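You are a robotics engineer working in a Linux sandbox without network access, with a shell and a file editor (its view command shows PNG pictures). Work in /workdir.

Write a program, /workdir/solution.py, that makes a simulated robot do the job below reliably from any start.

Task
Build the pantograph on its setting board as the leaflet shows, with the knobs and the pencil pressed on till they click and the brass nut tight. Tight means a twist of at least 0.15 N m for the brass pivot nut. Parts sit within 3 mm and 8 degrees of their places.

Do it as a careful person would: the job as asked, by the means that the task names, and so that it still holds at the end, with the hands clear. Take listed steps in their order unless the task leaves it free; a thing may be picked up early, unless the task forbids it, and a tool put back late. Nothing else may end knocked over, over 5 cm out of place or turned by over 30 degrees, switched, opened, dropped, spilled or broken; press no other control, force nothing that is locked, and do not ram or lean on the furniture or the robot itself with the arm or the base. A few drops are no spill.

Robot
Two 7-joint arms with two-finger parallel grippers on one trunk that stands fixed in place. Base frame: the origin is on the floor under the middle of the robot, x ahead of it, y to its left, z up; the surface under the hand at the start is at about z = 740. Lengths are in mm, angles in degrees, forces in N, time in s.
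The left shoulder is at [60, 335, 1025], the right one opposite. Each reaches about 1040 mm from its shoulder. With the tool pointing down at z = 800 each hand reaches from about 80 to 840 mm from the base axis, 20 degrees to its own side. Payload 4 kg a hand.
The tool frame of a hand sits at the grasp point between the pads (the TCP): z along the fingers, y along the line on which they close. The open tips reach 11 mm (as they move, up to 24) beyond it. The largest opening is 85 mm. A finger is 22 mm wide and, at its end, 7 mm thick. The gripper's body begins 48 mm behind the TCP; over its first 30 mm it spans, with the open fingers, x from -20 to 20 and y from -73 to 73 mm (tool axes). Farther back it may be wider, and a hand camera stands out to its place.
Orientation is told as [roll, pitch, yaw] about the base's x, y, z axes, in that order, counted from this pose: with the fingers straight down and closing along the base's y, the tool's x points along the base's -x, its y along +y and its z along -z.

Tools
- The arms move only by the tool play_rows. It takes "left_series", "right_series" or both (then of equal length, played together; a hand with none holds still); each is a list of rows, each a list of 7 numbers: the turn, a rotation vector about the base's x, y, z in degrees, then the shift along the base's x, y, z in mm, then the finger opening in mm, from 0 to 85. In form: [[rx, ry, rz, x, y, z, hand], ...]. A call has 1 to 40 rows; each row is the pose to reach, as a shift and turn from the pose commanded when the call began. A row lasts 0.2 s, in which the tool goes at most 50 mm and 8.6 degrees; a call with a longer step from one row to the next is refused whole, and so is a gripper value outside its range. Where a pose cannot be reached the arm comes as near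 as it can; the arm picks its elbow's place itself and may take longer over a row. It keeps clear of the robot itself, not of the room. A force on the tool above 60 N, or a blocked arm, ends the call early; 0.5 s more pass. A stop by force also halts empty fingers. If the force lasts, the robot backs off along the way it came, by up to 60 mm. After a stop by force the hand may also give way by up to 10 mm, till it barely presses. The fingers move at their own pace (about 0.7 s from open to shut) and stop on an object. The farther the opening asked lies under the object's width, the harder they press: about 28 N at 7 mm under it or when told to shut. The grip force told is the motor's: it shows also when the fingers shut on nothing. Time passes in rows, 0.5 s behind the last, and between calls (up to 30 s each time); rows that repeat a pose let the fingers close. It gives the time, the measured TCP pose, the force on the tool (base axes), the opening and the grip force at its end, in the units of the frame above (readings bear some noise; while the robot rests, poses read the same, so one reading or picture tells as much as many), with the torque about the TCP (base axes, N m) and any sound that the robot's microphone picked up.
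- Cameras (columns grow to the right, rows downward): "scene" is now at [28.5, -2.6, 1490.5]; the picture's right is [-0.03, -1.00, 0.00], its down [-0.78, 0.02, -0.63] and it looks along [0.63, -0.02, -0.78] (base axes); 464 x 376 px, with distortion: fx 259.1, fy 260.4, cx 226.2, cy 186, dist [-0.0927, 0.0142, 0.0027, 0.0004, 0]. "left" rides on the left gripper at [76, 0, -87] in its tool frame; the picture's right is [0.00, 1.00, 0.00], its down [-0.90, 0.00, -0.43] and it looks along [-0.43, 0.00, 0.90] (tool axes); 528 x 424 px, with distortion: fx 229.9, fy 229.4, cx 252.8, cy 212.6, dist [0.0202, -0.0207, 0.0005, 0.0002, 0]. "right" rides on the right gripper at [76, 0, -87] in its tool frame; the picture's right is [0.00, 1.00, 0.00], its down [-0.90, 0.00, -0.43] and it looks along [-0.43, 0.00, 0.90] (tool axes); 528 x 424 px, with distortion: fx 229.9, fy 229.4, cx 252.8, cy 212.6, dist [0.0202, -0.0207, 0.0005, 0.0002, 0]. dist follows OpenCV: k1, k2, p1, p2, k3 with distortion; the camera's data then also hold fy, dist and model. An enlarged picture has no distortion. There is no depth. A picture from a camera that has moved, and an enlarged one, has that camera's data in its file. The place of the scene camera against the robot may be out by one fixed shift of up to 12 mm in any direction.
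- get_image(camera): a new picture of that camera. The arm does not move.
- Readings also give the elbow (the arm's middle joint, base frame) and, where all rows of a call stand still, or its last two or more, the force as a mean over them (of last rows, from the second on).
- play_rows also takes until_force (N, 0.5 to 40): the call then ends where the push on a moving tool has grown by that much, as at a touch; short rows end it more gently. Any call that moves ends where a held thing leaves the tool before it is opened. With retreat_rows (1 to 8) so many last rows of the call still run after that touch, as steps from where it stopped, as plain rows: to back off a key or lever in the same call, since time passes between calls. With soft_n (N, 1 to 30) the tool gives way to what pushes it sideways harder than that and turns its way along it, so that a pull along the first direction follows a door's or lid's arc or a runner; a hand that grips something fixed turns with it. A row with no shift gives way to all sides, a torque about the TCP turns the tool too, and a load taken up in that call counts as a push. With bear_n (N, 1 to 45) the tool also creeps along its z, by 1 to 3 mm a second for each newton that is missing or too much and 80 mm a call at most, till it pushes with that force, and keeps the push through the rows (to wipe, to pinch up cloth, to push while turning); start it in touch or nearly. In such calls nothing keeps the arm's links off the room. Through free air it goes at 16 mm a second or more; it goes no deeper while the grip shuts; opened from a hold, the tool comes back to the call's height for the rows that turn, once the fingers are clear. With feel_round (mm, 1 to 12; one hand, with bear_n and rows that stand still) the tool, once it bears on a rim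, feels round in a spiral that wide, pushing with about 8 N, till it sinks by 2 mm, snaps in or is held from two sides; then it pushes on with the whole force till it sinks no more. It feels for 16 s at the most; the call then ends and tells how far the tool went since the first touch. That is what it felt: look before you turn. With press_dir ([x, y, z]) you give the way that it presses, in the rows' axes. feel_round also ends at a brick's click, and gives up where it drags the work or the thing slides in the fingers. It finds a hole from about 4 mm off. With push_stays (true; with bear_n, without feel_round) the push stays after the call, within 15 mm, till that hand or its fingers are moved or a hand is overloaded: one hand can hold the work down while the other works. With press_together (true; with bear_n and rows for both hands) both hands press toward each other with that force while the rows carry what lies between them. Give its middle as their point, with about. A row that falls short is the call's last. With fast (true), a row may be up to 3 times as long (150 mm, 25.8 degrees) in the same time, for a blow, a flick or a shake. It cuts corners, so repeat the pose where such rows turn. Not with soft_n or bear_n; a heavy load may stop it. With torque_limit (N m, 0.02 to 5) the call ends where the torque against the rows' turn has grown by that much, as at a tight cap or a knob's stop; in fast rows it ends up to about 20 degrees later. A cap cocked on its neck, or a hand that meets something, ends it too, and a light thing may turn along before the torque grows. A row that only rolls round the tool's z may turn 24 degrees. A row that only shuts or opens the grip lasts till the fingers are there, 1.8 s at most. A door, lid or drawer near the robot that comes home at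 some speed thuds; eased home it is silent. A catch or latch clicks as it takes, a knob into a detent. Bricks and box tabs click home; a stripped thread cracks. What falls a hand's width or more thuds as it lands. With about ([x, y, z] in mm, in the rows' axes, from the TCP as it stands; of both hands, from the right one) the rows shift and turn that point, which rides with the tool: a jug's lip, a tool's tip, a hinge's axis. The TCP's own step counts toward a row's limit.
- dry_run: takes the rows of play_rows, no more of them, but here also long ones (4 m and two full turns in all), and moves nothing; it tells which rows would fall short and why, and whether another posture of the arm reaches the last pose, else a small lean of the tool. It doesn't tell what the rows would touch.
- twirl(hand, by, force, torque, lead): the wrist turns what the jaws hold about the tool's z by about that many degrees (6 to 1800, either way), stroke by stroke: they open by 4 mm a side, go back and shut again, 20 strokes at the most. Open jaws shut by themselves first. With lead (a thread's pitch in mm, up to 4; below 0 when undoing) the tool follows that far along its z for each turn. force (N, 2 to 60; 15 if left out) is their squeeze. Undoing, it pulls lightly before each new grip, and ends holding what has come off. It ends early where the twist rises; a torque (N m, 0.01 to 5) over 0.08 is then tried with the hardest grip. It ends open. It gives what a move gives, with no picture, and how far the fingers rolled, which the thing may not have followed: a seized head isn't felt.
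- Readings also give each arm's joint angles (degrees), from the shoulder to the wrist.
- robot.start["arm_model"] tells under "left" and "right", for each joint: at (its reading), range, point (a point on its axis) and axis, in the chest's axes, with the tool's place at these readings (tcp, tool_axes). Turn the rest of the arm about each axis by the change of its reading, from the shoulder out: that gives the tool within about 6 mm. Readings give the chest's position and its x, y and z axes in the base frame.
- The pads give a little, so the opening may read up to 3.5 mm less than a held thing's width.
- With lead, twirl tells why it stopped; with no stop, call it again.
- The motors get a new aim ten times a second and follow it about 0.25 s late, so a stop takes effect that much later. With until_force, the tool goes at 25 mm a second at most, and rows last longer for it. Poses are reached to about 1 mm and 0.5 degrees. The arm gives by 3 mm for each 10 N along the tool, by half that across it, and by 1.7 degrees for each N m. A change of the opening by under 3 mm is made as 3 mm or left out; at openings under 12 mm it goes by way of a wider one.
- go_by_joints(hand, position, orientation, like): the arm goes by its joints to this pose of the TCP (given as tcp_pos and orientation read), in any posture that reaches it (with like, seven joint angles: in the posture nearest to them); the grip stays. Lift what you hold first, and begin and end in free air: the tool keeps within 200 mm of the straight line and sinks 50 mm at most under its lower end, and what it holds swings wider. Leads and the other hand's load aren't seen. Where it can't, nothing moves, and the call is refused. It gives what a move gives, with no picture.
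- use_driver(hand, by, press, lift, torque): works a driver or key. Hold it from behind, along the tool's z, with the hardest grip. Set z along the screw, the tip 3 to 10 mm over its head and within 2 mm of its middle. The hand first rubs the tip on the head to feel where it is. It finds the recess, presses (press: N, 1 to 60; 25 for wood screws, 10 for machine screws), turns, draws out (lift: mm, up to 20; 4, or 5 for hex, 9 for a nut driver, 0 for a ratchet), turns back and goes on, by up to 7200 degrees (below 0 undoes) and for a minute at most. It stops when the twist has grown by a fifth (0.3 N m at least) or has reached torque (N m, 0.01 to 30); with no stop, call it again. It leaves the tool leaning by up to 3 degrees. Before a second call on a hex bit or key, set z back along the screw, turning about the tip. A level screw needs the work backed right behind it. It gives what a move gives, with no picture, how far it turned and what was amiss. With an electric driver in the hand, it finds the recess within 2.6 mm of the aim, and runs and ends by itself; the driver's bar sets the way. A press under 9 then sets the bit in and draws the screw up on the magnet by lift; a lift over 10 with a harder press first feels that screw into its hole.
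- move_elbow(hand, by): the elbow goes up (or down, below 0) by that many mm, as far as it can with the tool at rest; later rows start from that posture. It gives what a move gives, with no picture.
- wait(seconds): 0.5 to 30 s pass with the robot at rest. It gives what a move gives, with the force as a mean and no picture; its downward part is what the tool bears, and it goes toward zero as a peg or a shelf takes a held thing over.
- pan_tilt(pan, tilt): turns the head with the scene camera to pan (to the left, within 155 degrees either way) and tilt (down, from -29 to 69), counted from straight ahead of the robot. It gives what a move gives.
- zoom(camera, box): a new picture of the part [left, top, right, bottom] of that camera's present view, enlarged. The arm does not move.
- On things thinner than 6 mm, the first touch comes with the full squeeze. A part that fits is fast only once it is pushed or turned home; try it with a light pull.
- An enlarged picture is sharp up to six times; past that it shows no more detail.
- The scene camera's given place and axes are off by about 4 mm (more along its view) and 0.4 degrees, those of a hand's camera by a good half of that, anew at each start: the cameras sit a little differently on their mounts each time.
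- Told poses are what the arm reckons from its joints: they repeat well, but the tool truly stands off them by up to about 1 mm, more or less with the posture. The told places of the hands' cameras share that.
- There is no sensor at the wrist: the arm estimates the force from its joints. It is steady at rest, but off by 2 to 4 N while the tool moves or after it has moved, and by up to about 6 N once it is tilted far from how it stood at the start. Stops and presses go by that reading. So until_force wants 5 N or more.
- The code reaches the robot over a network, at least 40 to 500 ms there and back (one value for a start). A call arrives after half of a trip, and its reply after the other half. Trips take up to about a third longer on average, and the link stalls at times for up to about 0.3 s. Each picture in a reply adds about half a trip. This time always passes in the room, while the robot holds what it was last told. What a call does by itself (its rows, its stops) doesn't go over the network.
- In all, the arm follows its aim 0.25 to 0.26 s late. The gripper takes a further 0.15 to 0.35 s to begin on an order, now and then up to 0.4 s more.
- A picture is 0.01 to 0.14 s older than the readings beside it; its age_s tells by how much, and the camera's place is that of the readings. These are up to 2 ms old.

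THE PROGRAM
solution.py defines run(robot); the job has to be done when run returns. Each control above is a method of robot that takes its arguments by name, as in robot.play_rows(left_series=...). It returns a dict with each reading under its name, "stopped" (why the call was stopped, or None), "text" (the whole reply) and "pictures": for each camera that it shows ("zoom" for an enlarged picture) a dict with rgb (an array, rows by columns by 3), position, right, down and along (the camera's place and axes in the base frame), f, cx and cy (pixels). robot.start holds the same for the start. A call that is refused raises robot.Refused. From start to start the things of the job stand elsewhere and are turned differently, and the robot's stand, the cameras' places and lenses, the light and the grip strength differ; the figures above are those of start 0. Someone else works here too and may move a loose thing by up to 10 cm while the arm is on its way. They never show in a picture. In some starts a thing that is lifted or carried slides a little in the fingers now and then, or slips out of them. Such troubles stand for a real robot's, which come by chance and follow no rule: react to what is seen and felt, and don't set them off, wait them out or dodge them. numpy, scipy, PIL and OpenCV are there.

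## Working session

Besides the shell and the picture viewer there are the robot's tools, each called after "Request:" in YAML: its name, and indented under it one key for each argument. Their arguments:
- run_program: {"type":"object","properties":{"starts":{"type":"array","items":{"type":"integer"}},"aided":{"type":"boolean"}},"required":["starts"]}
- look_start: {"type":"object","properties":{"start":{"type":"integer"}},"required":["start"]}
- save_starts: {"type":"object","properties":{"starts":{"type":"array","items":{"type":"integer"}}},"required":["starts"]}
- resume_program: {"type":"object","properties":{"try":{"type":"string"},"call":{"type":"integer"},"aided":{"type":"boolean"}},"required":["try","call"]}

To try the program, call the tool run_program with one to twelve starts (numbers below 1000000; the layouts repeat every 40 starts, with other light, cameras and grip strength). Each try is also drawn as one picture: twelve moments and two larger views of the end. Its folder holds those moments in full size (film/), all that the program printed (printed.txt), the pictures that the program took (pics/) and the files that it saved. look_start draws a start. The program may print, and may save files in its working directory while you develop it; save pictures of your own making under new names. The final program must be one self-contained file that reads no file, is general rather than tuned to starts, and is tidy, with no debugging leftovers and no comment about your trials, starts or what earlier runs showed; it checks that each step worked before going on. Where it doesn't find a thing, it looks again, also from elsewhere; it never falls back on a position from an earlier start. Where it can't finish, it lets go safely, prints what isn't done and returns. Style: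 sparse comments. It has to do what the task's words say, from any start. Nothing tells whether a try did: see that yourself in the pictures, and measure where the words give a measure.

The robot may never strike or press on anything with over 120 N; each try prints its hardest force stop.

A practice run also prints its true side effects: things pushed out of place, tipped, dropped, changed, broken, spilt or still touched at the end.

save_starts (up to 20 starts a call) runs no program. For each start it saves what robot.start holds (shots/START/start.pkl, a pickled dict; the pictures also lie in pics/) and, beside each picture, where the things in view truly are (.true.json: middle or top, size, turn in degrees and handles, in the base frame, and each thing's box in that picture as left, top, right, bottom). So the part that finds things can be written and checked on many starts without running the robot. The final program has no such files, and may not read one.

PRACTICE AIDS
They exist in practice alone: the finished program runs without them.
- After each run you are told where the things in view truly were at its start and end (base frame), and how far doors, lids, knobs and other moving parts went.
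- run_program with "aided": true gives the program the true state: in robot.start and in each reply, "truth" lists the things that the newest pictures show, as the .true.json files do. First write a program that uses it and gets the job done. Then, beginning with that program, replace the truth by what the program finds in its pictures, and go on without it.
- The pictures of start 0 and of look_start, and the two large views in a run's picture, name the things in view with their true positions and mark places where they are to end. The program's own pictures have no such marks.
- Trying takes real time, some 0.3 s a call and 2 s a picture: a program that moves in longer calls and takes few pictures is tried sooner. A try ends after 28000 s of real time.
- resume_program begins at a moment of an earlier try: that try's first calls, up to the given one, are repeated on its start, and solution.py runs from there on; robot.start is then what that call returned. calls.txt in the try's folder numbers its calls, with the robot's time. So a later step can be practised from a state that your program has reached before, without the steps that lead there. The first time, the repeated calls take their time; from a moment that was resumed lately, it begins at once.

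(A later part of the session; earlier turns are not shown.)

```bash
cd /workdir && cat src/30_vision.py src/40_arm.py
```

```text
LEVEL = np.eye(6)[:, [0, 1]]
LEVEL_AND_YAW = np.eye(6)[:, [0, 1, 5]]


class View:
    """An undistorted picture with the place of its camera."""

    BINS = 12

    def __init__(self, rgb, focal, centre, hidden):
        self.rgb, self.focal, self.centre, self.hidden = rgb, focal, centre, hidden
        self.told = self.eye = self.axes = None
        self.size = vec(rgb.shape[1], rgb.shape[0])
        self.smooth = cv2.GaussianBlur(rgb.astype(np.float32), (0, 0), 1.3)
        level = np.sqrt(cv2.GaussianBlur(self.smooth, (0, 0), 2.0) + 6)
        gx = cv2.Sobel(self.smooth, cv2.CV_32F, 1, 0, scale=1 / 8) / level
        gy = cv2.Sobel(self.smooth, cv2.CV_32F, 0, 1, scale=1 / 8) / level
        self.tensor = np.dstack([(gx * gx).sum(2), (gx * gy).sum(2), (gy * gy).sum(2)])
        self.noise = 5 * float(np.percentile(self.tensor[..., 0] + self.tensor[..., 2], 40)) + 2e-3

    def place(self, camera):
        self.eye, self.axes = camera[:3, 3], camera[:3, :3].T

    def among(self, ground):
        """This view, knowing that what stands on the ground hides things too."""
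        view = copy.copy(self)
        view.hidden = lambda points: ground.hides(points, self.eye) | self.hidden(points)
        return view

    def project(self, points):
        q = (points - self.eye) @ self.axes.T
        return self.centre + self.focal * q[..., :2] / np.maximum(q[..., 2:], 1.0)

    def ray(self, pixels):
        flat = (np.asarray(pixels, float) - self.centre) / self.focal
        return np.concatenate([flat, np.ones_like(flat[..., :1])], -1) @ self.axes

    def on_level(self, pixels, z):
        rays = self.ray(pixels)
        return self.eye + rays * (z - self.eye[2]) / rays[..., 2:]

    def scale(self, point):
        """Pixels to the millimetre at a point."""
        return self.focal / max((point - self.eye) @ self.axes[2], 1.0)

    def shows(self, points, border=4):
        pixels = self.project(points)
        return ((pixels > border) & (pixels < self.size - 1 - border)).all(-1) & ~self.hidden(points)

    @staticmethod
    def sample(image, pixels):
        p = np.asarray(pixels, np.float32)
        p = p.reshape(1, -1, 2) if p.ndim == 2 else p
        out = cv2.remap(image, p[..., 0], p[..., 1], cv2.INTER_LINEAR, borderMode=cv2.BORDER_REPLICATE)
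        return out[0] if np.ndim(pixels) == 2 else out

    def normals(self, points, tangents):
        pixels = self.project(points)
        along = unit(self.project(points + 0.05 * tangents) - pixels)
        return pixels, np.column_stack([-along[:, 1], along[:, 0]])

    def edginess(self, tensor, nx, ny):
        across = tensor[..., 0] * nx * nx + 2 * tensor[..., 1] * nx * ny + tensor[..., 2] * ny * ny
        along = tensor[..., 0] + tensor[..., 2] - across
        return across, across / (across + 5 * along + self.noise)

    def nearest_edges(self, pixels, normals, width):
        """Offset along the normal to the likeliest edge near each pixel, and its weight in 0..1."""
        offsets = np.arange(-np.ceil(2.5 * width) - 2, np.ceil(2.5 * width) + 3)
        tensor = self.sample(self.tensor, pixels[:, None] + offsets[:, None] * normals[:, None])
        power, quality = self.edginess(tensor, normals[:, :1], normals[:, 1:])
        power = np.sqrt(np.maximum(power, 0))
        before, middle, after = power[:, :-2], power[:, 1:-1], power[:, 2:]
        fine = offsets[1:-1] + 0.5 * (after - before) / np.maximum(2 * middle - before - after, 1e-9)
        crest = (middle >= before) & (middle > after)
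        weight = crest * quality[:, 1:-1] * np.exp(-0.5 * np.minimum((fine / width) ** 2, 50))
        best = np.arange(len(pixels)), (weight * middle ** 0.3).argmax(1)
        return np.where(crest[best], fine[best], 0), weight[best]

    def direction_maps(self, cell, pad):
        """Coarse maps of edge evidence, one for each edge direction."""
        maps = []
        for t in np.arange(self.BINS) * np.pi / self.BINS:
            quality = self.edginess(self.tensor, np.cos(t), np.sin(t))[1].astype(np.float32)
            small = cv2.resize(quality, None, fx=1 / cell, fy=1 / cell, interpolation=cv2.INTER_AREA)
            small = cv2.GaussianBlur(cv2.dilate(small, np.ones((2, 2))), (0, 0), 0.9)
            small = cv2.warpAffine(small, np.float32([[1, 0, -0.5], [0, 1, -0.5]]), small.shape[::-1])
            maps.append(np.pad(small - 0.5 * cv2.GaussianBlur(small, (0, 0), 6), pad))
        return np.array(maps)


def seen_edges(view, shape, pose):
    points, tangents = visible_edges(shape, pose, view.eye)
    keep = view.shows(points)
    return points[keep], tangents[keep]


def match(views, shape, pose, width=0.3):
    """The share of a shape's edges that the pictures bear out."""
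    found = total = 0.0
    for view in views:
        points, tangents = visible_edges(shape, pose, view.eye)
        shown = view.shows(points)
        total += max(shown.sum(), 0.3 * len(points), 20)
        if shown.any():
            pixels = max(width * view.scale(pose[:3, 3]), 0.9)
            found += view.nearest_edges(*view.normals(points[shown], tangents[shown]), pixels)[1].sum()
    return found / total


def refine(views, shape, pose, widths=(1.5, 1.2, 0.9, 0.7, 0.5, 0.4, 0.3, 0.3), freedom=np.eye(6)):
    """Pulls a pose onto the edges in the pictures. The columns of freedom span the allowed (shift, turn)."""
    for width in widths:
        rows, errors = [], []
        for view in views:
            points, tangents = seen_edges(view, shape, pose)
            if not len(points):
                continue
            scale = view.scale(pose[:3, 3])
            pixels, normals = view.normals(points, tangents)
            offset, weight = view.nearest_edges(pixels, normals, max(width * scale, 0.9))
            q = (points - view.eye) @ view.axes.T
            slope = np.column_stack([normals, -(normals * q[:, :2]).sum(1) / q[:, 2]])
            slope = slope @ view.axes * view.focal / q[:, 2:]
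            root = np.sqrt(weight) / max(scale, 3.0)
            rows.append(np.hstack([slope, cross(points - pose[:3, 3], slope) / 10]) * root[:, None])
            errors.append(offset * root)
        if not rows:
            break
        design = np.vstack(rows) @ freedom
        normal = design.T @ design + 0.05 * np.eye(design.shape[1])
        step = freedom @ np.linalg.solve(normal, design.T @ np.concatenate(errors))
        pose = frame(cv2.Rodrigues(step[3:] / 10)[0] @ pose[:3, :3], pose[:3, 3] + step[:3])
    return pose


def sphere_axes(step):
    """Frames whose z axes cover all directions."""
    for tilt in np.linspace(0, 180, 2 * int(round(90 / step)) + 1):
        count = max(1, int(round(360 * np.sin(np.radians(tilt)) / step)))
        for towards in circle(count):
            yield axes_along(towards * np.sin(np.radians(tilt)) + UP * np.cos(np.radians(tilt)))


def coarse_search(views, shape, poses, shifts):
    """Each of these nearby poses moved by the shift that suits it best, the likeliest first."""
    prepared, centre = [], poses[0][:3, 3]
    for view in views:
        cell = max(0.8 * view.scale(centre), 1.0)
        moves = np.round((view.project(centre + shifts) - view.project(centre)) / cell).astype(int)
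        span = np.abs(moves).max()
        windows = np.lib.stride_tricks.sliding_window_view(
            view.direction_maps(cell, span + 1), (2 * span + 1,) * 2, axis=(1, 2))
        prepared.append((view, cell, moves + span, windows))
    results = []
    for pose in poses:
        total, count = np.zeros(len(shifts), np.float32), 0
        for view, cell, moves, windows in prepared:
            points, tangents = seen_edges(view, shape, pose)
            stride = max(1, len(points) // 70)
            pixels, normals = view.normals(points[::stride], tangents[::stride])
            bins = np.round(np.arctan2(normals[:, 1], normals[:, 0]) / np.pi * View.BINS).astype(int)
            column, row = ((pixels + 0.5) / cell).astype(int).T + 1
            total += stride * windows[bins % View.BINS, row, column].sum(0)[moves[:, 1], moves[:, 0]]
            count += stride * len(pixels)
        results.append((total.max() / max(count, 40), shifted(pose, shifts[total.argmax()])))
    return [pose for _, pose in sorted(results, key=lambda r: -r[0])]


def box_of_shifts(x, y, z, step=1.0):
    ranges = (np.arange(-extent, extent + step / 2, step) for extent in (x, y, z))
    return np.stack(np.meshgrid(*ranges), -1).reshape(-1, 3)


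class Trouble(Exception):
    """A step did not go as planned."""


TOOL_DOWN = np.diag([-1.0, 1.0, -1.0])
CAMERA_AT = vec(76, 0, -87)
WRIST_AT = vec(0, 0, -310)


def tool_axes(yaw, pitch=0.0, roll=0.0):
    return Rotation.from_euler("xyz", [roll, pitch, yaw], degrees=True).as_matrix() @ TOOL_DOWN


def tool_angles(pose):
    return Rotation.from_matrix(pose[:3, :3] @ TOOL_DOWN).as_euler("xyz", degrees=True)


def tip_of(opening):
    """How far the fingertips stand beyond the TCP."""
    return np.sqrt(57.15 ** 2 - (opening / 2 - 4.9) ** 2) - 32.6


def finger_boxes(opening):
    """Low and high corners of the boxes that make up the fingers, in the tool frame."""
    gap, tip = opening / 2, tip_of(opening)
    finger = [((-11, gap, tip - 38), (11, gap + 7.5, tip)),
              ((-8, gap, tip - 44), (8, gap + 12, tip - 10)),
              ((-8, gap, tip - 44), (8, gap + 17, tip - 22)),
              ((-15, gap, tip - 66), (15, gap + 30, tip - 38))]
    return np.array(finger + [((a[0], -b[1], a[2]), (b[0], -a[1], b[2])) for a, b in finger], float)


HAND_BOXES = np.array([((-20, -73, -110), (20, 73, -48)),
                       ((-42, -42, -340), (42, 42, -78)),
                       ((56, -20, -122), (100, 20, -74)),
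                       ((0, -48, -185), (82, 48, -135))], float)


def behind_gripper(points, eye, opening):
    """Which points of the tool frame the gripper hides from the eye."""
    boxes = np.vstack([finger_boxes(opening), HAND_BOXES[:1]]) + np.array([[-0.6], [0.6]])
    sight = (points - eye)[..., None, None, :]
    reach = (boxes - eye) / np.where(np.abs(sight) < 1e-9, 1e-9, sight)
    enter, leave = reach.min(-2).max(-1), reach.max(-2).min(-1)
    return ((enter < leave) & (enter < 1) & (leave > 0)).any(-1)


def around(centre, radius):
    return centre + radius * np.vstack([np.eye(3), -np.eye(3)])


class Link:
    """The connection to the robot, with its newest readings."""

    def __init__(self, robot):
        self.robot = robot
        self.state, self.clicks = dict(robot.start), 0
        _LOG["link"] = self  # DEV

    def call(self, name, **arguments):
        _t = __import__("time").time()  # DEV
        try:
            reply = getattr(self.robot, name)(**arguments)
        except self.robot.Refused as why:
            raise Trouble(f"{name} was refused: {why}")
        self.state.update(reply)
        self.clicks += any(sound in str(reply.get("heard")) for sound in ("snap", "click"))
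        _LOG["n"] = _LOG.get("n", 0) + 1  # DEV
        _LOG.setdefault("real", {}).setdefault(name, []).append(__import__("time").time() - _t)  # DEV
        _extra = {k: v for k, v in reply.items() if k not in _LOG.setdefault("keys", set(self.robot.start)) and not any(w in k for w in ("joints allow", "taken", "times; it", "mean force", "stopped in row"))}  # DEV
        if _extra or reply.get("stopped"): note("  >", name, (reply.get("stopped") or "").split("; the commanded")[0].replace("the force on the tool changed by as much as was asked", "touch"), _extra or "")  # DEV
        return reply


class Camera:
    """One of the robot's cameras, with the correction of its mount and the place of the base in the world."""

    def __init__(self, link, name):
        self.link, self.name = link, name
        self.lens = link.robot.start["pictures"][name]
        self.size = vec(*self.lens["rgb"].shape[1::-1])
        self.error, self.base = np.zeros(6), np.eye(4)

    @staticmethod
    def told(picture):
        return frame(np.array([picture["right"], picture["down"], picture["along"]]).T, picture["position"])

    def correction(self):
        return frame(cv2.Rodrigues(np.radians(self.error[3:]))[0], self.error[:3])

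    def place(self, view):
        view.place(self.base @ view.told @ self.correction())

    def shoot(self, pose, points, hidden=lambda points: np.False_):
        """An enlarged picture of the points, as far as they are in view from this pose of the camera."""
        q = apply(inverse(pose), points)
        flat = np.clip(q[:, :2] / np.maximum(q[:, 2:], 1), -1.3, 1.3)
        r2 = (flat ** 2).sum(1, keepdims=True)
        k1, k2 = self.lens.get("dist", (0, 0))[:2]
        pixels = vec(self.lens["cx"], self.lens["cy"]) + self.lens["f"] * flat * (1 + k1 * r2 + k2 * r2 ** 2)
        low, high = np.clip(pixels.min(0), 0, self.size), np.clip(pixels.max(0), 0, self.size)
        half = self.size * np.clip(((high - low) / self.size).max(), 1 / 6, 1) / 2
        middle = np.clip((low + high) / 2, half, self.size - half)
        box = np.r_[middle - half, middle + half].round(2).tolist()
        picture = self.link.call("zoom", camera=self.name, box=box)["pictures"]["zoom"]
        view = View(picture["rgb"], picture["f"], vec(picture["cx"], picture["cy"]), hidden)
        view.told = self.told(picture)
        self.place(view)
        return view


class Arm:
    """One arm. All poses are in the world frame, which is the setting board's once that is found."""

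    def __init__(self, link, name):
        self.link, self.name = link, name
        self.side = 1 if name == "left" else -1
        start = link.robot.start
        model = start["arm_model"][name]
        chest = frame(np.array(start["chest axes"]).T, start["chest position"])
        self.zero = np.array(model["at"], float)
        self.limits = np.array(model["range"], float).T
        self.pivots = apply(chest, model["point"])
        self.spindles = unit(np.array(model["axis"]) @ chest[:3, :3].T)
        self.zero_tool = chest @ frame(np.array(model["tool_axes"]).T, model["tcp"])
        self.camera, self.offset = Camera(link, name), np.zeros(3)
        self.mount = frame((inverse(self.pose) @ Camera.told(self.camera.lens))[:3, :3], CAMERA_AT)
        self.opening = float(np.clip(self.width, 0, 85))
        self.aim = None

    def read(self, what):
        return self.link.state[f"{self.name}_{what}"]

    @property
    def base(self):
        return self.camera.base @ frame(at=self.offset)

    @property
    def pose(self):
        roll, pitch, yaw = self.read("orientation")
        return self.base @ frame(tool_axes(yaw, pitch, roll), self.read("tcp_pos"))

    @property
    def joints(self):
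        return np.array(self.read("joint angles"), float)

    @property
    def width(self):
        return float(self.read("gripper_width"))

    @property
    def force(self):
        return self.base[:3, :3] @ np.array(self.read("ft_force"), float)

    @property
    def shoulder(self):
        return apply(self.base, self.pivots[1])

    def easy_yaw(self, point):
        """The yaw at which the wrist is mid-range; the camera is then on the far side."""
        return heading(point - self.shoulder) + 172 * self.side

    def strain(self, poses):
        """A rough price for holding the tool at each pose; infinite out of reach."""
        wrist = poses[..., :3, :3] @ WRIST_AT + poses[..., :3, 3] - self.shoulder
        stretch, outward = np.linalg.norm(wrist, axis=-1), unit(wrist)
        sag = np.arccos(np.clip((stretch ** 2 + 314 ** 2 - 421 ** 2) / (2 * 314 * stretch), -1, 1))[..., None]
        forearm = outward * np.cos(sag) - unit(UP - outward[..., 2:] * outward) * np.sin(sag)
        bend = angle(forearm, poses[..., :3, 2])
        twist = np.abs(wrap(heading(-poses[..., :3, 0]) - self.easy_yaw(poses[..., :3, 3])))
        price = (excess(stretch, 660) / 20 + excess(30, bend) / 8 + excess(bend, 95) / 5
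                 + (twist / 90) ** 2 + excess(twist, 135) / 5)
        return np.where((stretch > 275) & (stretch < 722), price, np.inf)

    def forward(self, joints):
        """The tool's pose in the base frame and the Jacobian at these joint angles."""
        axes, shift, pivots, spindles = np.eye(3), np.zeros(3), np.empty((7, 3)), np.empty((7, 3))
        for i, change in enumerate(np.radians(joints - self.zero)):
            pivots[i], spindles[i] = axes @ self.pivots[i] + shift, axes @ self.spindles[i]
            step = cv2.Rodrigues(spindles[i] * change)[0]
            axes, shift = step @ axes, step @ (shift - pivots[i]) + pivots[i]
        pose = frame(axes, shift) @ self.zero_tool
        return pose, np.vstack([cross(spindles, pose[:3, 3] - pivots).T, 300 * spindles.T])

    def between(self, start, goal, speed=45.0, spin=8.0):
        """Poses from start to goal, turning the way round that the wrist allows."""
        ends = []
        for pose in (start, goal):
            angles, easy = tool_angles(pose), self.easy_yaw(pose[:3, 3])
            ends.append(np.r_[pose[:3, 3], angles[:2], easy + wrap(angles[2] - easy)])
        change = ends[1] - ends[0]
        swing = np.hypot(np.linalg.norm(change[3:]), np.sqrt(abs(change[3] * change[5])))
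        count = int(np.ceil(max(np.linalg.norm(change[:3]) / speed, swing / spin, 1)))
        steps = ends[0] + np.arange(1, count + 1)[:, None] / count * change
        axes = Rotation.from_euler("xyz", steps[:, 3:], degrees=True).as_matrix() @ TOOL_DOWN
        return [frame(a, s[:3]) for a, s in zip(axes, steps)]

    def predict(self, goals, joints=None):
        """The joint angles after following the goals by least joint motion, or None if that fails."""
        joints = self.joints if joints is None else joints
        low = np.minimum(self.limits[0] + vec(5, 5, 5, 14, 5, 5, 5), joints - 1)
        high = np.maximum(self.limits[1] - 5, joints + 1)
        pose, jacobian = self.forward(joints)
        to_base = inverse(self.base)
        for goal in goals:
            for aim in self.between(self.base @ pose, goal):
                aim = to_base @ aim
                for _ in range(6):
                    spin = cv2.Rodrigues(aim[:3, :3] @ pose[:3, :3].T)[0][:, 0]
                    miss = np.concatenate([aim[:3, 3] - pose[:3, 3], 300 * spin])
                    if np.linalg.norm(miss) < 2:
                        break
                    step = jacobian.T @ np.linalg.solve(jacobian @ jacobian.T + 100 * np.eye(6), miss)
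                    joints = joints + np.degrees(step)
                    pose, jacobian = self.forward(joints)
                else:
                    return None
                if (joints < low).any() or (joints > high).any():
                    return None
        return joints

    def play(self, poses, opening=None, **options):
        if opening is not None:
            self.opening = float(np.clip(opening, 0, 85))
        here, axes = self.pose, self.base[:3, :3]
        # Rows count from the commanded pose. Making up half of a small miss converges without hunting.
        if self.aim is not None:
            here = (here + self.aim) / 2 if np.abs(self.aim - here).max() < 1.8 else self.aim
        rows = [[*(turn_of(p[:3, :3] @ here[:3, :3].T) @ axes).tolist(),
                 *((p[:3, 3] - here[:3, 3]) @ axes).tolist(), self.opening] for p in poses]
        reply = self.link.call("play_rows", **{f"{self.name}_series": rows}, **options)
        self.aim = None if reply["stopped"] or "out of reach" in reply["text"] else poses[-1]
        return reply

    def stay(self, rows=1):
        self.link.call("play_rows", **{f"{self.name}_series": [[0] * 6 + [self.opening]] * rows})

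    def move(self, *goals, opening=None, speed=45.0, spin=8.0):
        """Moves through the goals with a short halt at each."""
        poses = []
        for start, goal in zip((self.pose,) + goals, goals):
            upright = np.linalg.norm((goal - start)[:2, 3]) < 10
            poses += self.between(start, goal, min(speed, 28) if upright else speed, spin) + [goal]
        while poses:
            far = [np.linalg.norm(turn_of(p[:3, :3] @ self.pose[:3, :3].T)) > 160 for p in poses[:40]]
            count = max(far.index(True), 1) if any(far) else 40
            stopped = self.play(poses[:count], opening)["stopped"]
            if stopped:
                raise Trouble(f"the {self.name} arm was stopped: {stopped}")
            miss, poses = inverse(poses[:count][-1]) @ self.pose, poses[count:]
            if np.linalg.norm(miss[:3, 3]) > 6 or np.linalg.norm(turn_of(miss[:3, :3])) > 3:
                self.aim = None
                raise Trouble(f"the {self.name} arm fell short")

    def feel(self, goal, force, speed=5.0, **options):
        """Moves slowly toward the goal until something pushes back with that force."""
        speed = max(speed, np.linalg.norm((goal - self.pose)[:3, 3]) / 39)
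        return self.play(self.between(self.pose, goal, speed), until_force=force, **options)

    def bear(self, force, shift=np.zeros(3), **options):
        """Pushes straight down with that force, while the tool stands or goes slowly by that shift."""
        axes, self.aim = self.base[:3, :3], None
        steps = np.linspace(0, 1, 8 + int(np.linalg.norm(shift) / 3))
        rows = [[0, 0, 0, *(step * shift @ axes).tolist(), self.opening] for step in steps]
        self.link.call("play_rows", **{f"{self.name}_series": rows}, bear_n=force, press_dir=(-UP @ axes).tolist(),
                       **options)

    def twirl(self, degrees):
        reply = self.link.call("twirl", hand=self.name, by=degrees, force=20, torque=0.25, lead=1.0)
        self.aim, self.opening = None, self.width
        note("  twirled", self.pose[:3, 3], self.width)  # DEV
        return reply

    def back_off(self, height):
        """Lifts the tool as far as it goes, whatever was commanded before."""
        self.aim = None
        self.play(self.between(self.pose, shifted(self.pose, height * UP), 20))
        self.aim = None

    def fingers(self, opening):
        self.opening = float(np.clip(opening, 0, 85))
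        self.stay()

    def rest_joints(self, outward):
        """An elbow-up posture with the hand high and pointing down, swung outward by that angle."""
        return vec(-outward - 12, 18, -12, 92, 4, 70, 0)

    def drifted(self):
        """Whether the elbow has wandered far from its place above the line from shoulder to wrist."""
        line = unit(apply(self.pose, WRIST_AT) - self.shoulder)
        elbow = apply(self.base, self.read("elbow")) - self.shoulder
        return angle(elbow - (elbow @ line) * line, UP - line[2] * line) > 45 or abs(self.joints[4]) > 110

    def take_posture(self, joints):
        pose, self.aim = self.forward(joints)[0], None
        self.link.call("go_by_joints", hand=self.name, position=pose[:3, 3].tolist(),
                       orientation=tool_angles(pose).tolist(), like=joints.tolist())

    def offset_in(self, view):
        """How far the tool's place as the camera tells it lies from the arm's own reading."""
        return (view.told @ inverse(self.mount))[:3, 3] - self.read("tcp_pos")

    def shoot(self, points):
        mount, to_tool = self.mount @ self.camera.correction(), inverse(self.pose)
        opening = max(self.width, 0.0)
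        view = self.camera.shoot(self.pose @ mount, points,
                                 lambda p: behind_gripper(apply(to_tool, p), mount[:3, 3], opening))
        view.tool, view.opening = self.pose, self.width  # DEV
        return view
```

```bash
cd /workdir && cat src/50_board.py; cat tools/sm.sh tools/lg.sh tools/build.sh tools/sub.py exp/lib.py exp/e5.py exp/b2.py; ls
```

```text
# The kit, in the frame of the setting board: origin at the middle of its top, x away from the robot.
BOARD_TOP = 772.0
TRAY, TABLE = -20.0, -32.0
TRACER_AT, LEFT_AT, APEX_AT = vec(-70, 0, 0), vec(14.85, 70, 0), vec(99.7, 0, 0)
RIGHT_AT, PENCIL_AT, PIVOT_AT = vec(14.85, -70, 0), vec(-70, -140, 0), vec(-70, 140, 0)
HOLES = np.array([TRACER_AT, LEFT_AT, APEX_AT, RIGHT_AT, PENCIL_AT])
HOLE_RADIUS, PIN_TOP = 6.3, 35.5


def top_down(view, xs, ys, z):
    """The picture laid out on a level plane, rows along x, and where it holds."""
    grid = np.stack([*np.meshgrid(xs, ys, indexing="ij"), np.full((len(xs), len(ys)), z)], -1)
    pixels = view.project(grid)
    return view.sample(view.rgb, pixels).astype(np.float32), ((pixels > 0) & (pixels < view.size - 1)).all(-1)


def find_board(view, middle, extent, yaws):
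    """How clearly the setting board's five dark holes show, and its pose by them."""
    xs, ys = (np.arange(-extent - 160, extent + 161) + m for m in middle[:2])
    image, valid = top_down(view, xs, ys, middle[2])
    grey = cv2.GaussianBlur(np.log(image.mean(2) + 10), (0, 0), 1.8)
    rim = np.min([np.roll(grey, np.round(c[:2] * 11.5).astype(int), (0, 1)) for c in circle(12)], 0)
    spots = np.clip(rim - grey, 0, 0.6) * cv2.erode(valid.astype(np.uint8), np.ones((25, 25)))
    spots = cv2.GaussianBlur(spots, (0, 0), 1.5)
    count = 2 * extent + 1
    best = (0.0, None)
    for yaw in yaws:
        corners = np.round(HOLES @ turn(UP, yaw).T).astype(int) + 160
        score = np.mean([spots[i:i + count, j:j + count] for i, j, _ in corners], 0) / 0.6
        i, j = np.unravel_index(score.argmax(), score.shape)
        if score[i, j] > best[0]:
            best = (score[i, j], level_pose(xs[160 + i], ys[160 + j], middle[2], yaw))
    return best


def find_leaflet(view):
    """The pose of the leaflet behind the tray, or None."""
    starts = [level_pose(x, y, TABLE, yaw)
              for x, y, yaw in itertools.product((165, 195, 225), range(-120, 121, 30), range(-14, 15))]
    poses = [refine([view], LEAFLET, pose, (4, 3, 2, 1.5, 1.5), LEVEL_AND_YAW)
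             for pose in coarse_search([view], LEAFLET, starts, box_of_shifts(16, 16, 0, 2))[:12]]
    score, pose = max(((match([view], LEAFLET, pose, 2), pose) for pose in poses), key=lambda option: option[0])
    note("leaflet", pose[:2, 3], heading(pose[:3, 0]), score)  # DEV
    return pose if score > 0.55 else None


def hole_pixel(view, centre, radius=HOLE_RADIUS, widths=(2.0, 1.2, 0.7, 0.4, 0.4)):
    """Where a level hole's middle shows, found from its rim, or None."""
    centre = np.array(centre, float)
    for width in widths:
        points, tangents = ring(centre, radius, radius / 7)
        if view.shows(points).mean() < 0.9:
            return None
        pixels, normals = view.normals(points, tangents)
        offset, weight = view.nearest_edges(pixels, normals, max(width * view.scale(centre), 0.9))
        design = np.column_stack([normals, np.ones(len(points))]) * np.sqrt(weight)[:, None]
        step = np.linalg.solve(design.T @ design + 0.1 * np.eye(3), design.T @ (offset * np.sqrt(weight)))
        centre = view.on_level(view.project(centre) + step[:2], centre[2])
    return view.project(centre) if weight.mean() > 0.4 else None


def calibrate(camera, views, spread, board_spread):
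    """Corrects a camera's mount, and the place of the base in the board's frame, by the holes in the views."""
    seen = []
    for view in views:
        score, rough = find_board(view, np.zeros(3), 26, np.arange(-2, 2.1))
        for hole in HOLES if score > 0.3 else ():
            pixel = hole_pixel(view, apply(rough, hole))
            if pixel is not None:
                seen.append((view, hole, pixel))
    if len(seen) < 2.5 * len(views):
        raise Trouble("the holes of the setting board do not show")
    base = camera.base
    slack = np.r_[[spread] * 3, [spread / 8] * 3, board_spread]

    def misses(values):
        camera.error, camera.base = values[:6], level_pose(*values[6:]) @ base
        for view in views:
            camera.place(view)
        off = [(view.project(hole) - pixel) / view.scale(hole) / 0.3 for view, hole, pixel in seen]
        return np.r_[np.ravel(off), values / slack]

    fit = least_squares(misses, np.zeros(10), loss="soft_l1")
    misses(fit.x)
    note("cal", camera.name, len(seen), fit.x, inverse(camera.base)[:3, 3], np.sqrt(np.mean(fit.fun[:-10] ** 2)) * 0.3)  # DEV
#!/bin/bash
# sm.sh NNN : summary of all starts of a run
for d in $(ls -d /workdir/runs/$1_start* | sort -t t -k3 -n); do r=$(basename $d)
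echo "--- $r snaps $(grep -c "'heard': '.*snap" $d/log.txt) torque $(grep -c 'rose to the torque' $d/log.txt) moves $(grep -c '==.* move ' $d/log.txt) likely $(grep -c likely $d/log.txt) examines $(grep -c ' examine ' $d/log.txt) $(tr '\n' ' ' < $d/printed.txt | cut -c1-300)"
W=${W:-170} /workdir/tools/lg.sh $r | grep -E "TROUBLE|SABOT|rest:|felt round|revised|examine:|cal view|thud|crack" ; done
#!/bin/bash
# lg.sh run from to : compact log
awk -v a=${2:-0} -v b=${3:-99999} '$1>=a && $1<=b' /workdir/runs/$1/log.txt | sed -E 's/np.float64//g; s/ +/ /g; s/\[ /[/g; s/ \]/]/g; s/\. / /g; s/\.\]/]/g' | cut -c1-${W:-230}
#!/bin/bash
# build.sh [dev|final] [extra file replacing the main module]
cd /workdir
if [ -n "$2" ]; then files="$(ls src/[0-8]*.py) $2"; else files="$(ls src/[0-9]*.py)"; fi
if [ "$1" = final ]; then cat $files | grep -v '# DEV$' > solution.py; else cat $files > solution.py; fi
python3 -m py_compile solution.py && wc -l solution.py
def sub(f,a,b):
    f='/workdir/src/'+f if '/' not in f else f
    s=open(f).read(); assert s.count(a)==1,(f,s.count(a),a); open(f,'w').write(s.replace(a,b))
def cut(f,a,b,new):
    f='/workdir/src/'+f if '/' not in f else f
    s=open(f).read(); i=s.index(a); j=s.index(b,i) if b else len(s); open(f,'w').write(s[:i]+new+s[j:])
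import sys,pickle,time,glob
exec(''.join(open(f).read() for f in sorted(glob.glob('/workdir/src/[0-8]*.py'))))
def note(*a): print(*a)
SH={'white glide':GLIDE,'red tracer':TRACER,'pivot knob':KNOB,'brass pivot nut':NUT,'collared pencil':PENCIL}
def load(run,tag=None):
    out=[]
    with open(glob.glob(f'/workdir/runs/{run}/data.pkl')[0],'rb') as f:
        while True:
            try: d=pickle.load(f)
            except EOFError: break
            if tag is None or d['tag']==tag or (isinstance(tag,tuple) and d['tag'] in tag): out.append(d)
    return out
def mk(d):
    hid=lambda p: np.False_
    if d['tool'] is not None:
        tt=inverse(d['tool']); eye=apply(tt,d['eye']); hid=lambda p: behind_gripper(apply(tt,p),eye,max(d['opening'],0.))
    v=View(d['rgb'],d['focal'],d['centre'],hid); v.eye,v.axes,v.told,v.tool,v.opening=d['eye'],d['axes'],d['told'],d['tool'],d['opening']
    return v
def draw(v,shape,pose,half=32,size=320,text='',more=()):
    im=np.clip(255*(v.rgb/255.)**0.6,0,255).astype(np.uint8)
    c=v.project(pose[:3,3]); k=size/(2*half*v.scale(pose[:3,3]))
    im=cv2.warpAffine(im,np.float32([[k,0,size/2-k*c[0]],[0,k,size/2-k*c[1]]]),(size,size),flags=cv2.INTER_CUBIC)
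    for (s,p),col in zip([(shape,pose)]+list(more),[(0,255,255),(0,255,0),(255,0,255)]*3):
        if s is None: continue
        P,T=seen_edges(v,s,p)
        for u in (v.project(P)-c)*k+size/2: cv2.circle(im,(int(round(u[0])),int(round(u[1]))),1,col,-1)
    cv2.putText(im,text,(3,12),0,0.42,(255,255,0),1)
    return im
def tile(ims,cols,path):
    ims=list(ims)
    while len(ims)%cols: ims.append(ims[0]*0)
    cv2.imwrite(path,np.vstack([np.hstack(ims[i:i+cols]) for i in range(0,len(ims),cols)])[...,::-1])
SH.update({n:s for s,n in NAMES.items()})
BARE=Ground()
def gr(d): return BARE.under([Part(SH[n],p) for n,p in d.get('parts',[])])
# re-run the examine fit on saved views and plan the next move
exec(open('/workdir/exp/lib.py').read())
exec(open('/workdir/src/90_main.py').read())
np.set_printoptions(precision=1,suppress=True,linewidth=200)
class R:
    Refused=Exception
run=sys.argv[1]
R.start=pickle.load(open(f"/workdir/shots/{run.split('start')[1]}/start.pkl",'rb'))
cell=Cell(R); ims=[]
cal=load(run,'cal')
for arm,c in zip(cell.arms[::-1],cal):
    v=c['views'][0]; arm.camera.base=frame(v['axes'].T,v['eye'])@inverse(v['told'])
steps=leaflet_steps()
for d in [d for d in load(run,'examine') if any(abs(d['time']-float(t))<0.3 for t in sys.argv[2].split(','))]:
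    V=[mk(v) for v in d['views']]; sh=SH[d['shape']]; t0=time.time()
    cell.parts=[Part(SH[n],p) for n,p in d['parts']]
    for s in steps: part_at(cell,s)
    g=cell.ground(); m=LONG_BAR if sh is PENCIL_BAR else sh
    s2,p=identify(cell,V,m,best_fit(V,g,m,d['rough'],d['sight'],16)); s=float(agreement([v.among(g) for v in V],s2,p)*g.bears(s2,p))
    print(NAMES[s2],round(d['score'],2),'->',round(s,2),p[:3,3],round(angle(p[:3,2],UP)),round(time.time()-t0,1))
    ims+=[draw(v,s2,p,min(s2.reach+30,150),400,f"{run} {d['time']:.0f} {s:.2f}") for v in V]
    if s>0.48:
        cell.parts.append(Part(s2,p)); t0=time.time()
        step=[st for st in steps if st.shape is s2 and not part_at(cell,st)][0]
        part,plan,mount=choose(cell,step,0)
        print('  ',NAMES[part.shape],mount,plan and (plan.arm.name,round(plan.price,1),tool_angles(plan.pick),tool_angles(plan.place),plan.target[:3,3],round(angle(plan.target[:3,2],UP)),plan.width,plan.opening,(inverse(part.pose)@plan.pick)[:3,3]),round(time.time()-t0,1))
        if plan and plan.target[2,3]>100:
            taker=[a for a in cell.arms if a is not plan.arm][0]; grip=inverse(plan.place)@plan.target
            tool=shifted(plan.target@rolled(180)@inverse(grip)@frame(at=3*UP),50*UP)
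            print('   taker',tool_angles(tool),taker.predict([tool@frame(at=-110*UP),tool],taker.rest_joints(45)))
tile(ims,4,'/workdir/view/a.png')
# bar fits: candidates of every stage with per-view scores
exec(open('/workdir/exp/lib.py').read())
np.set_printoptions(precision=2,suppress=True,linewidth=200)
def note(*a): pass
class C:
    def __init__(s,d): s.parts=[Part(SH[n],p) for n,p in d['parts']]
    def lacks(s,sh): return sum(p.shape is sh for p in s.parts)<KIT[sh]
out=[]
for run in sys.argv[2:]:
    for d in load(run,'examine'):
        sh=SH[d['shape']]
        if not isinstance(sh,Bar) or d['score']<0.36 or d['score']>0.72: continue
        V=[mk(v) for v in d['views']]; g=gr(d); m=LONG_BAR if sh is PENCIL_BAR else sh; t0=time.time(); A=[v.among(g) for v in V]
        per=lambda s,p: np.array([agreement([a],s,p) for a in A])
        s2,p=identify(C(d),V,m,best_fit(V,g,m,d['rough'],d['sight'],16)); s=float(agreement(A,s2,p)*g.bears(s2,p))
        same=np.linalg.norm((p-d['pose'])[:3,3])<2 and angle(p[:3,2],d['pose'][:3,2])<5
        print(run,round(d['time']),d['shape'],'old',round(angle(d['pose'][:3,2],UP)),per(sh,d['pose']),'same' if same else f"NEW {NAMES[s2]} {round(angle(p[:3,2],UP))} {per(s2,p)} {(p-d['pose'])[:3,3].round()}",round(s,2),round(time.time()-t0,1),flush=True)
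        if not same and s>0.39: out+=[draw(v,s2,p,s2.reach+20,400,f"{run} {d['time']:.0f} {s:.2f}") for v in V]
if out: tile(out[:20],4,f'/workdir/view/{sys.argv[1]}.png')
__pycache__
exp
pics
runs
shots
solution.py
src
start0
tools
view
```

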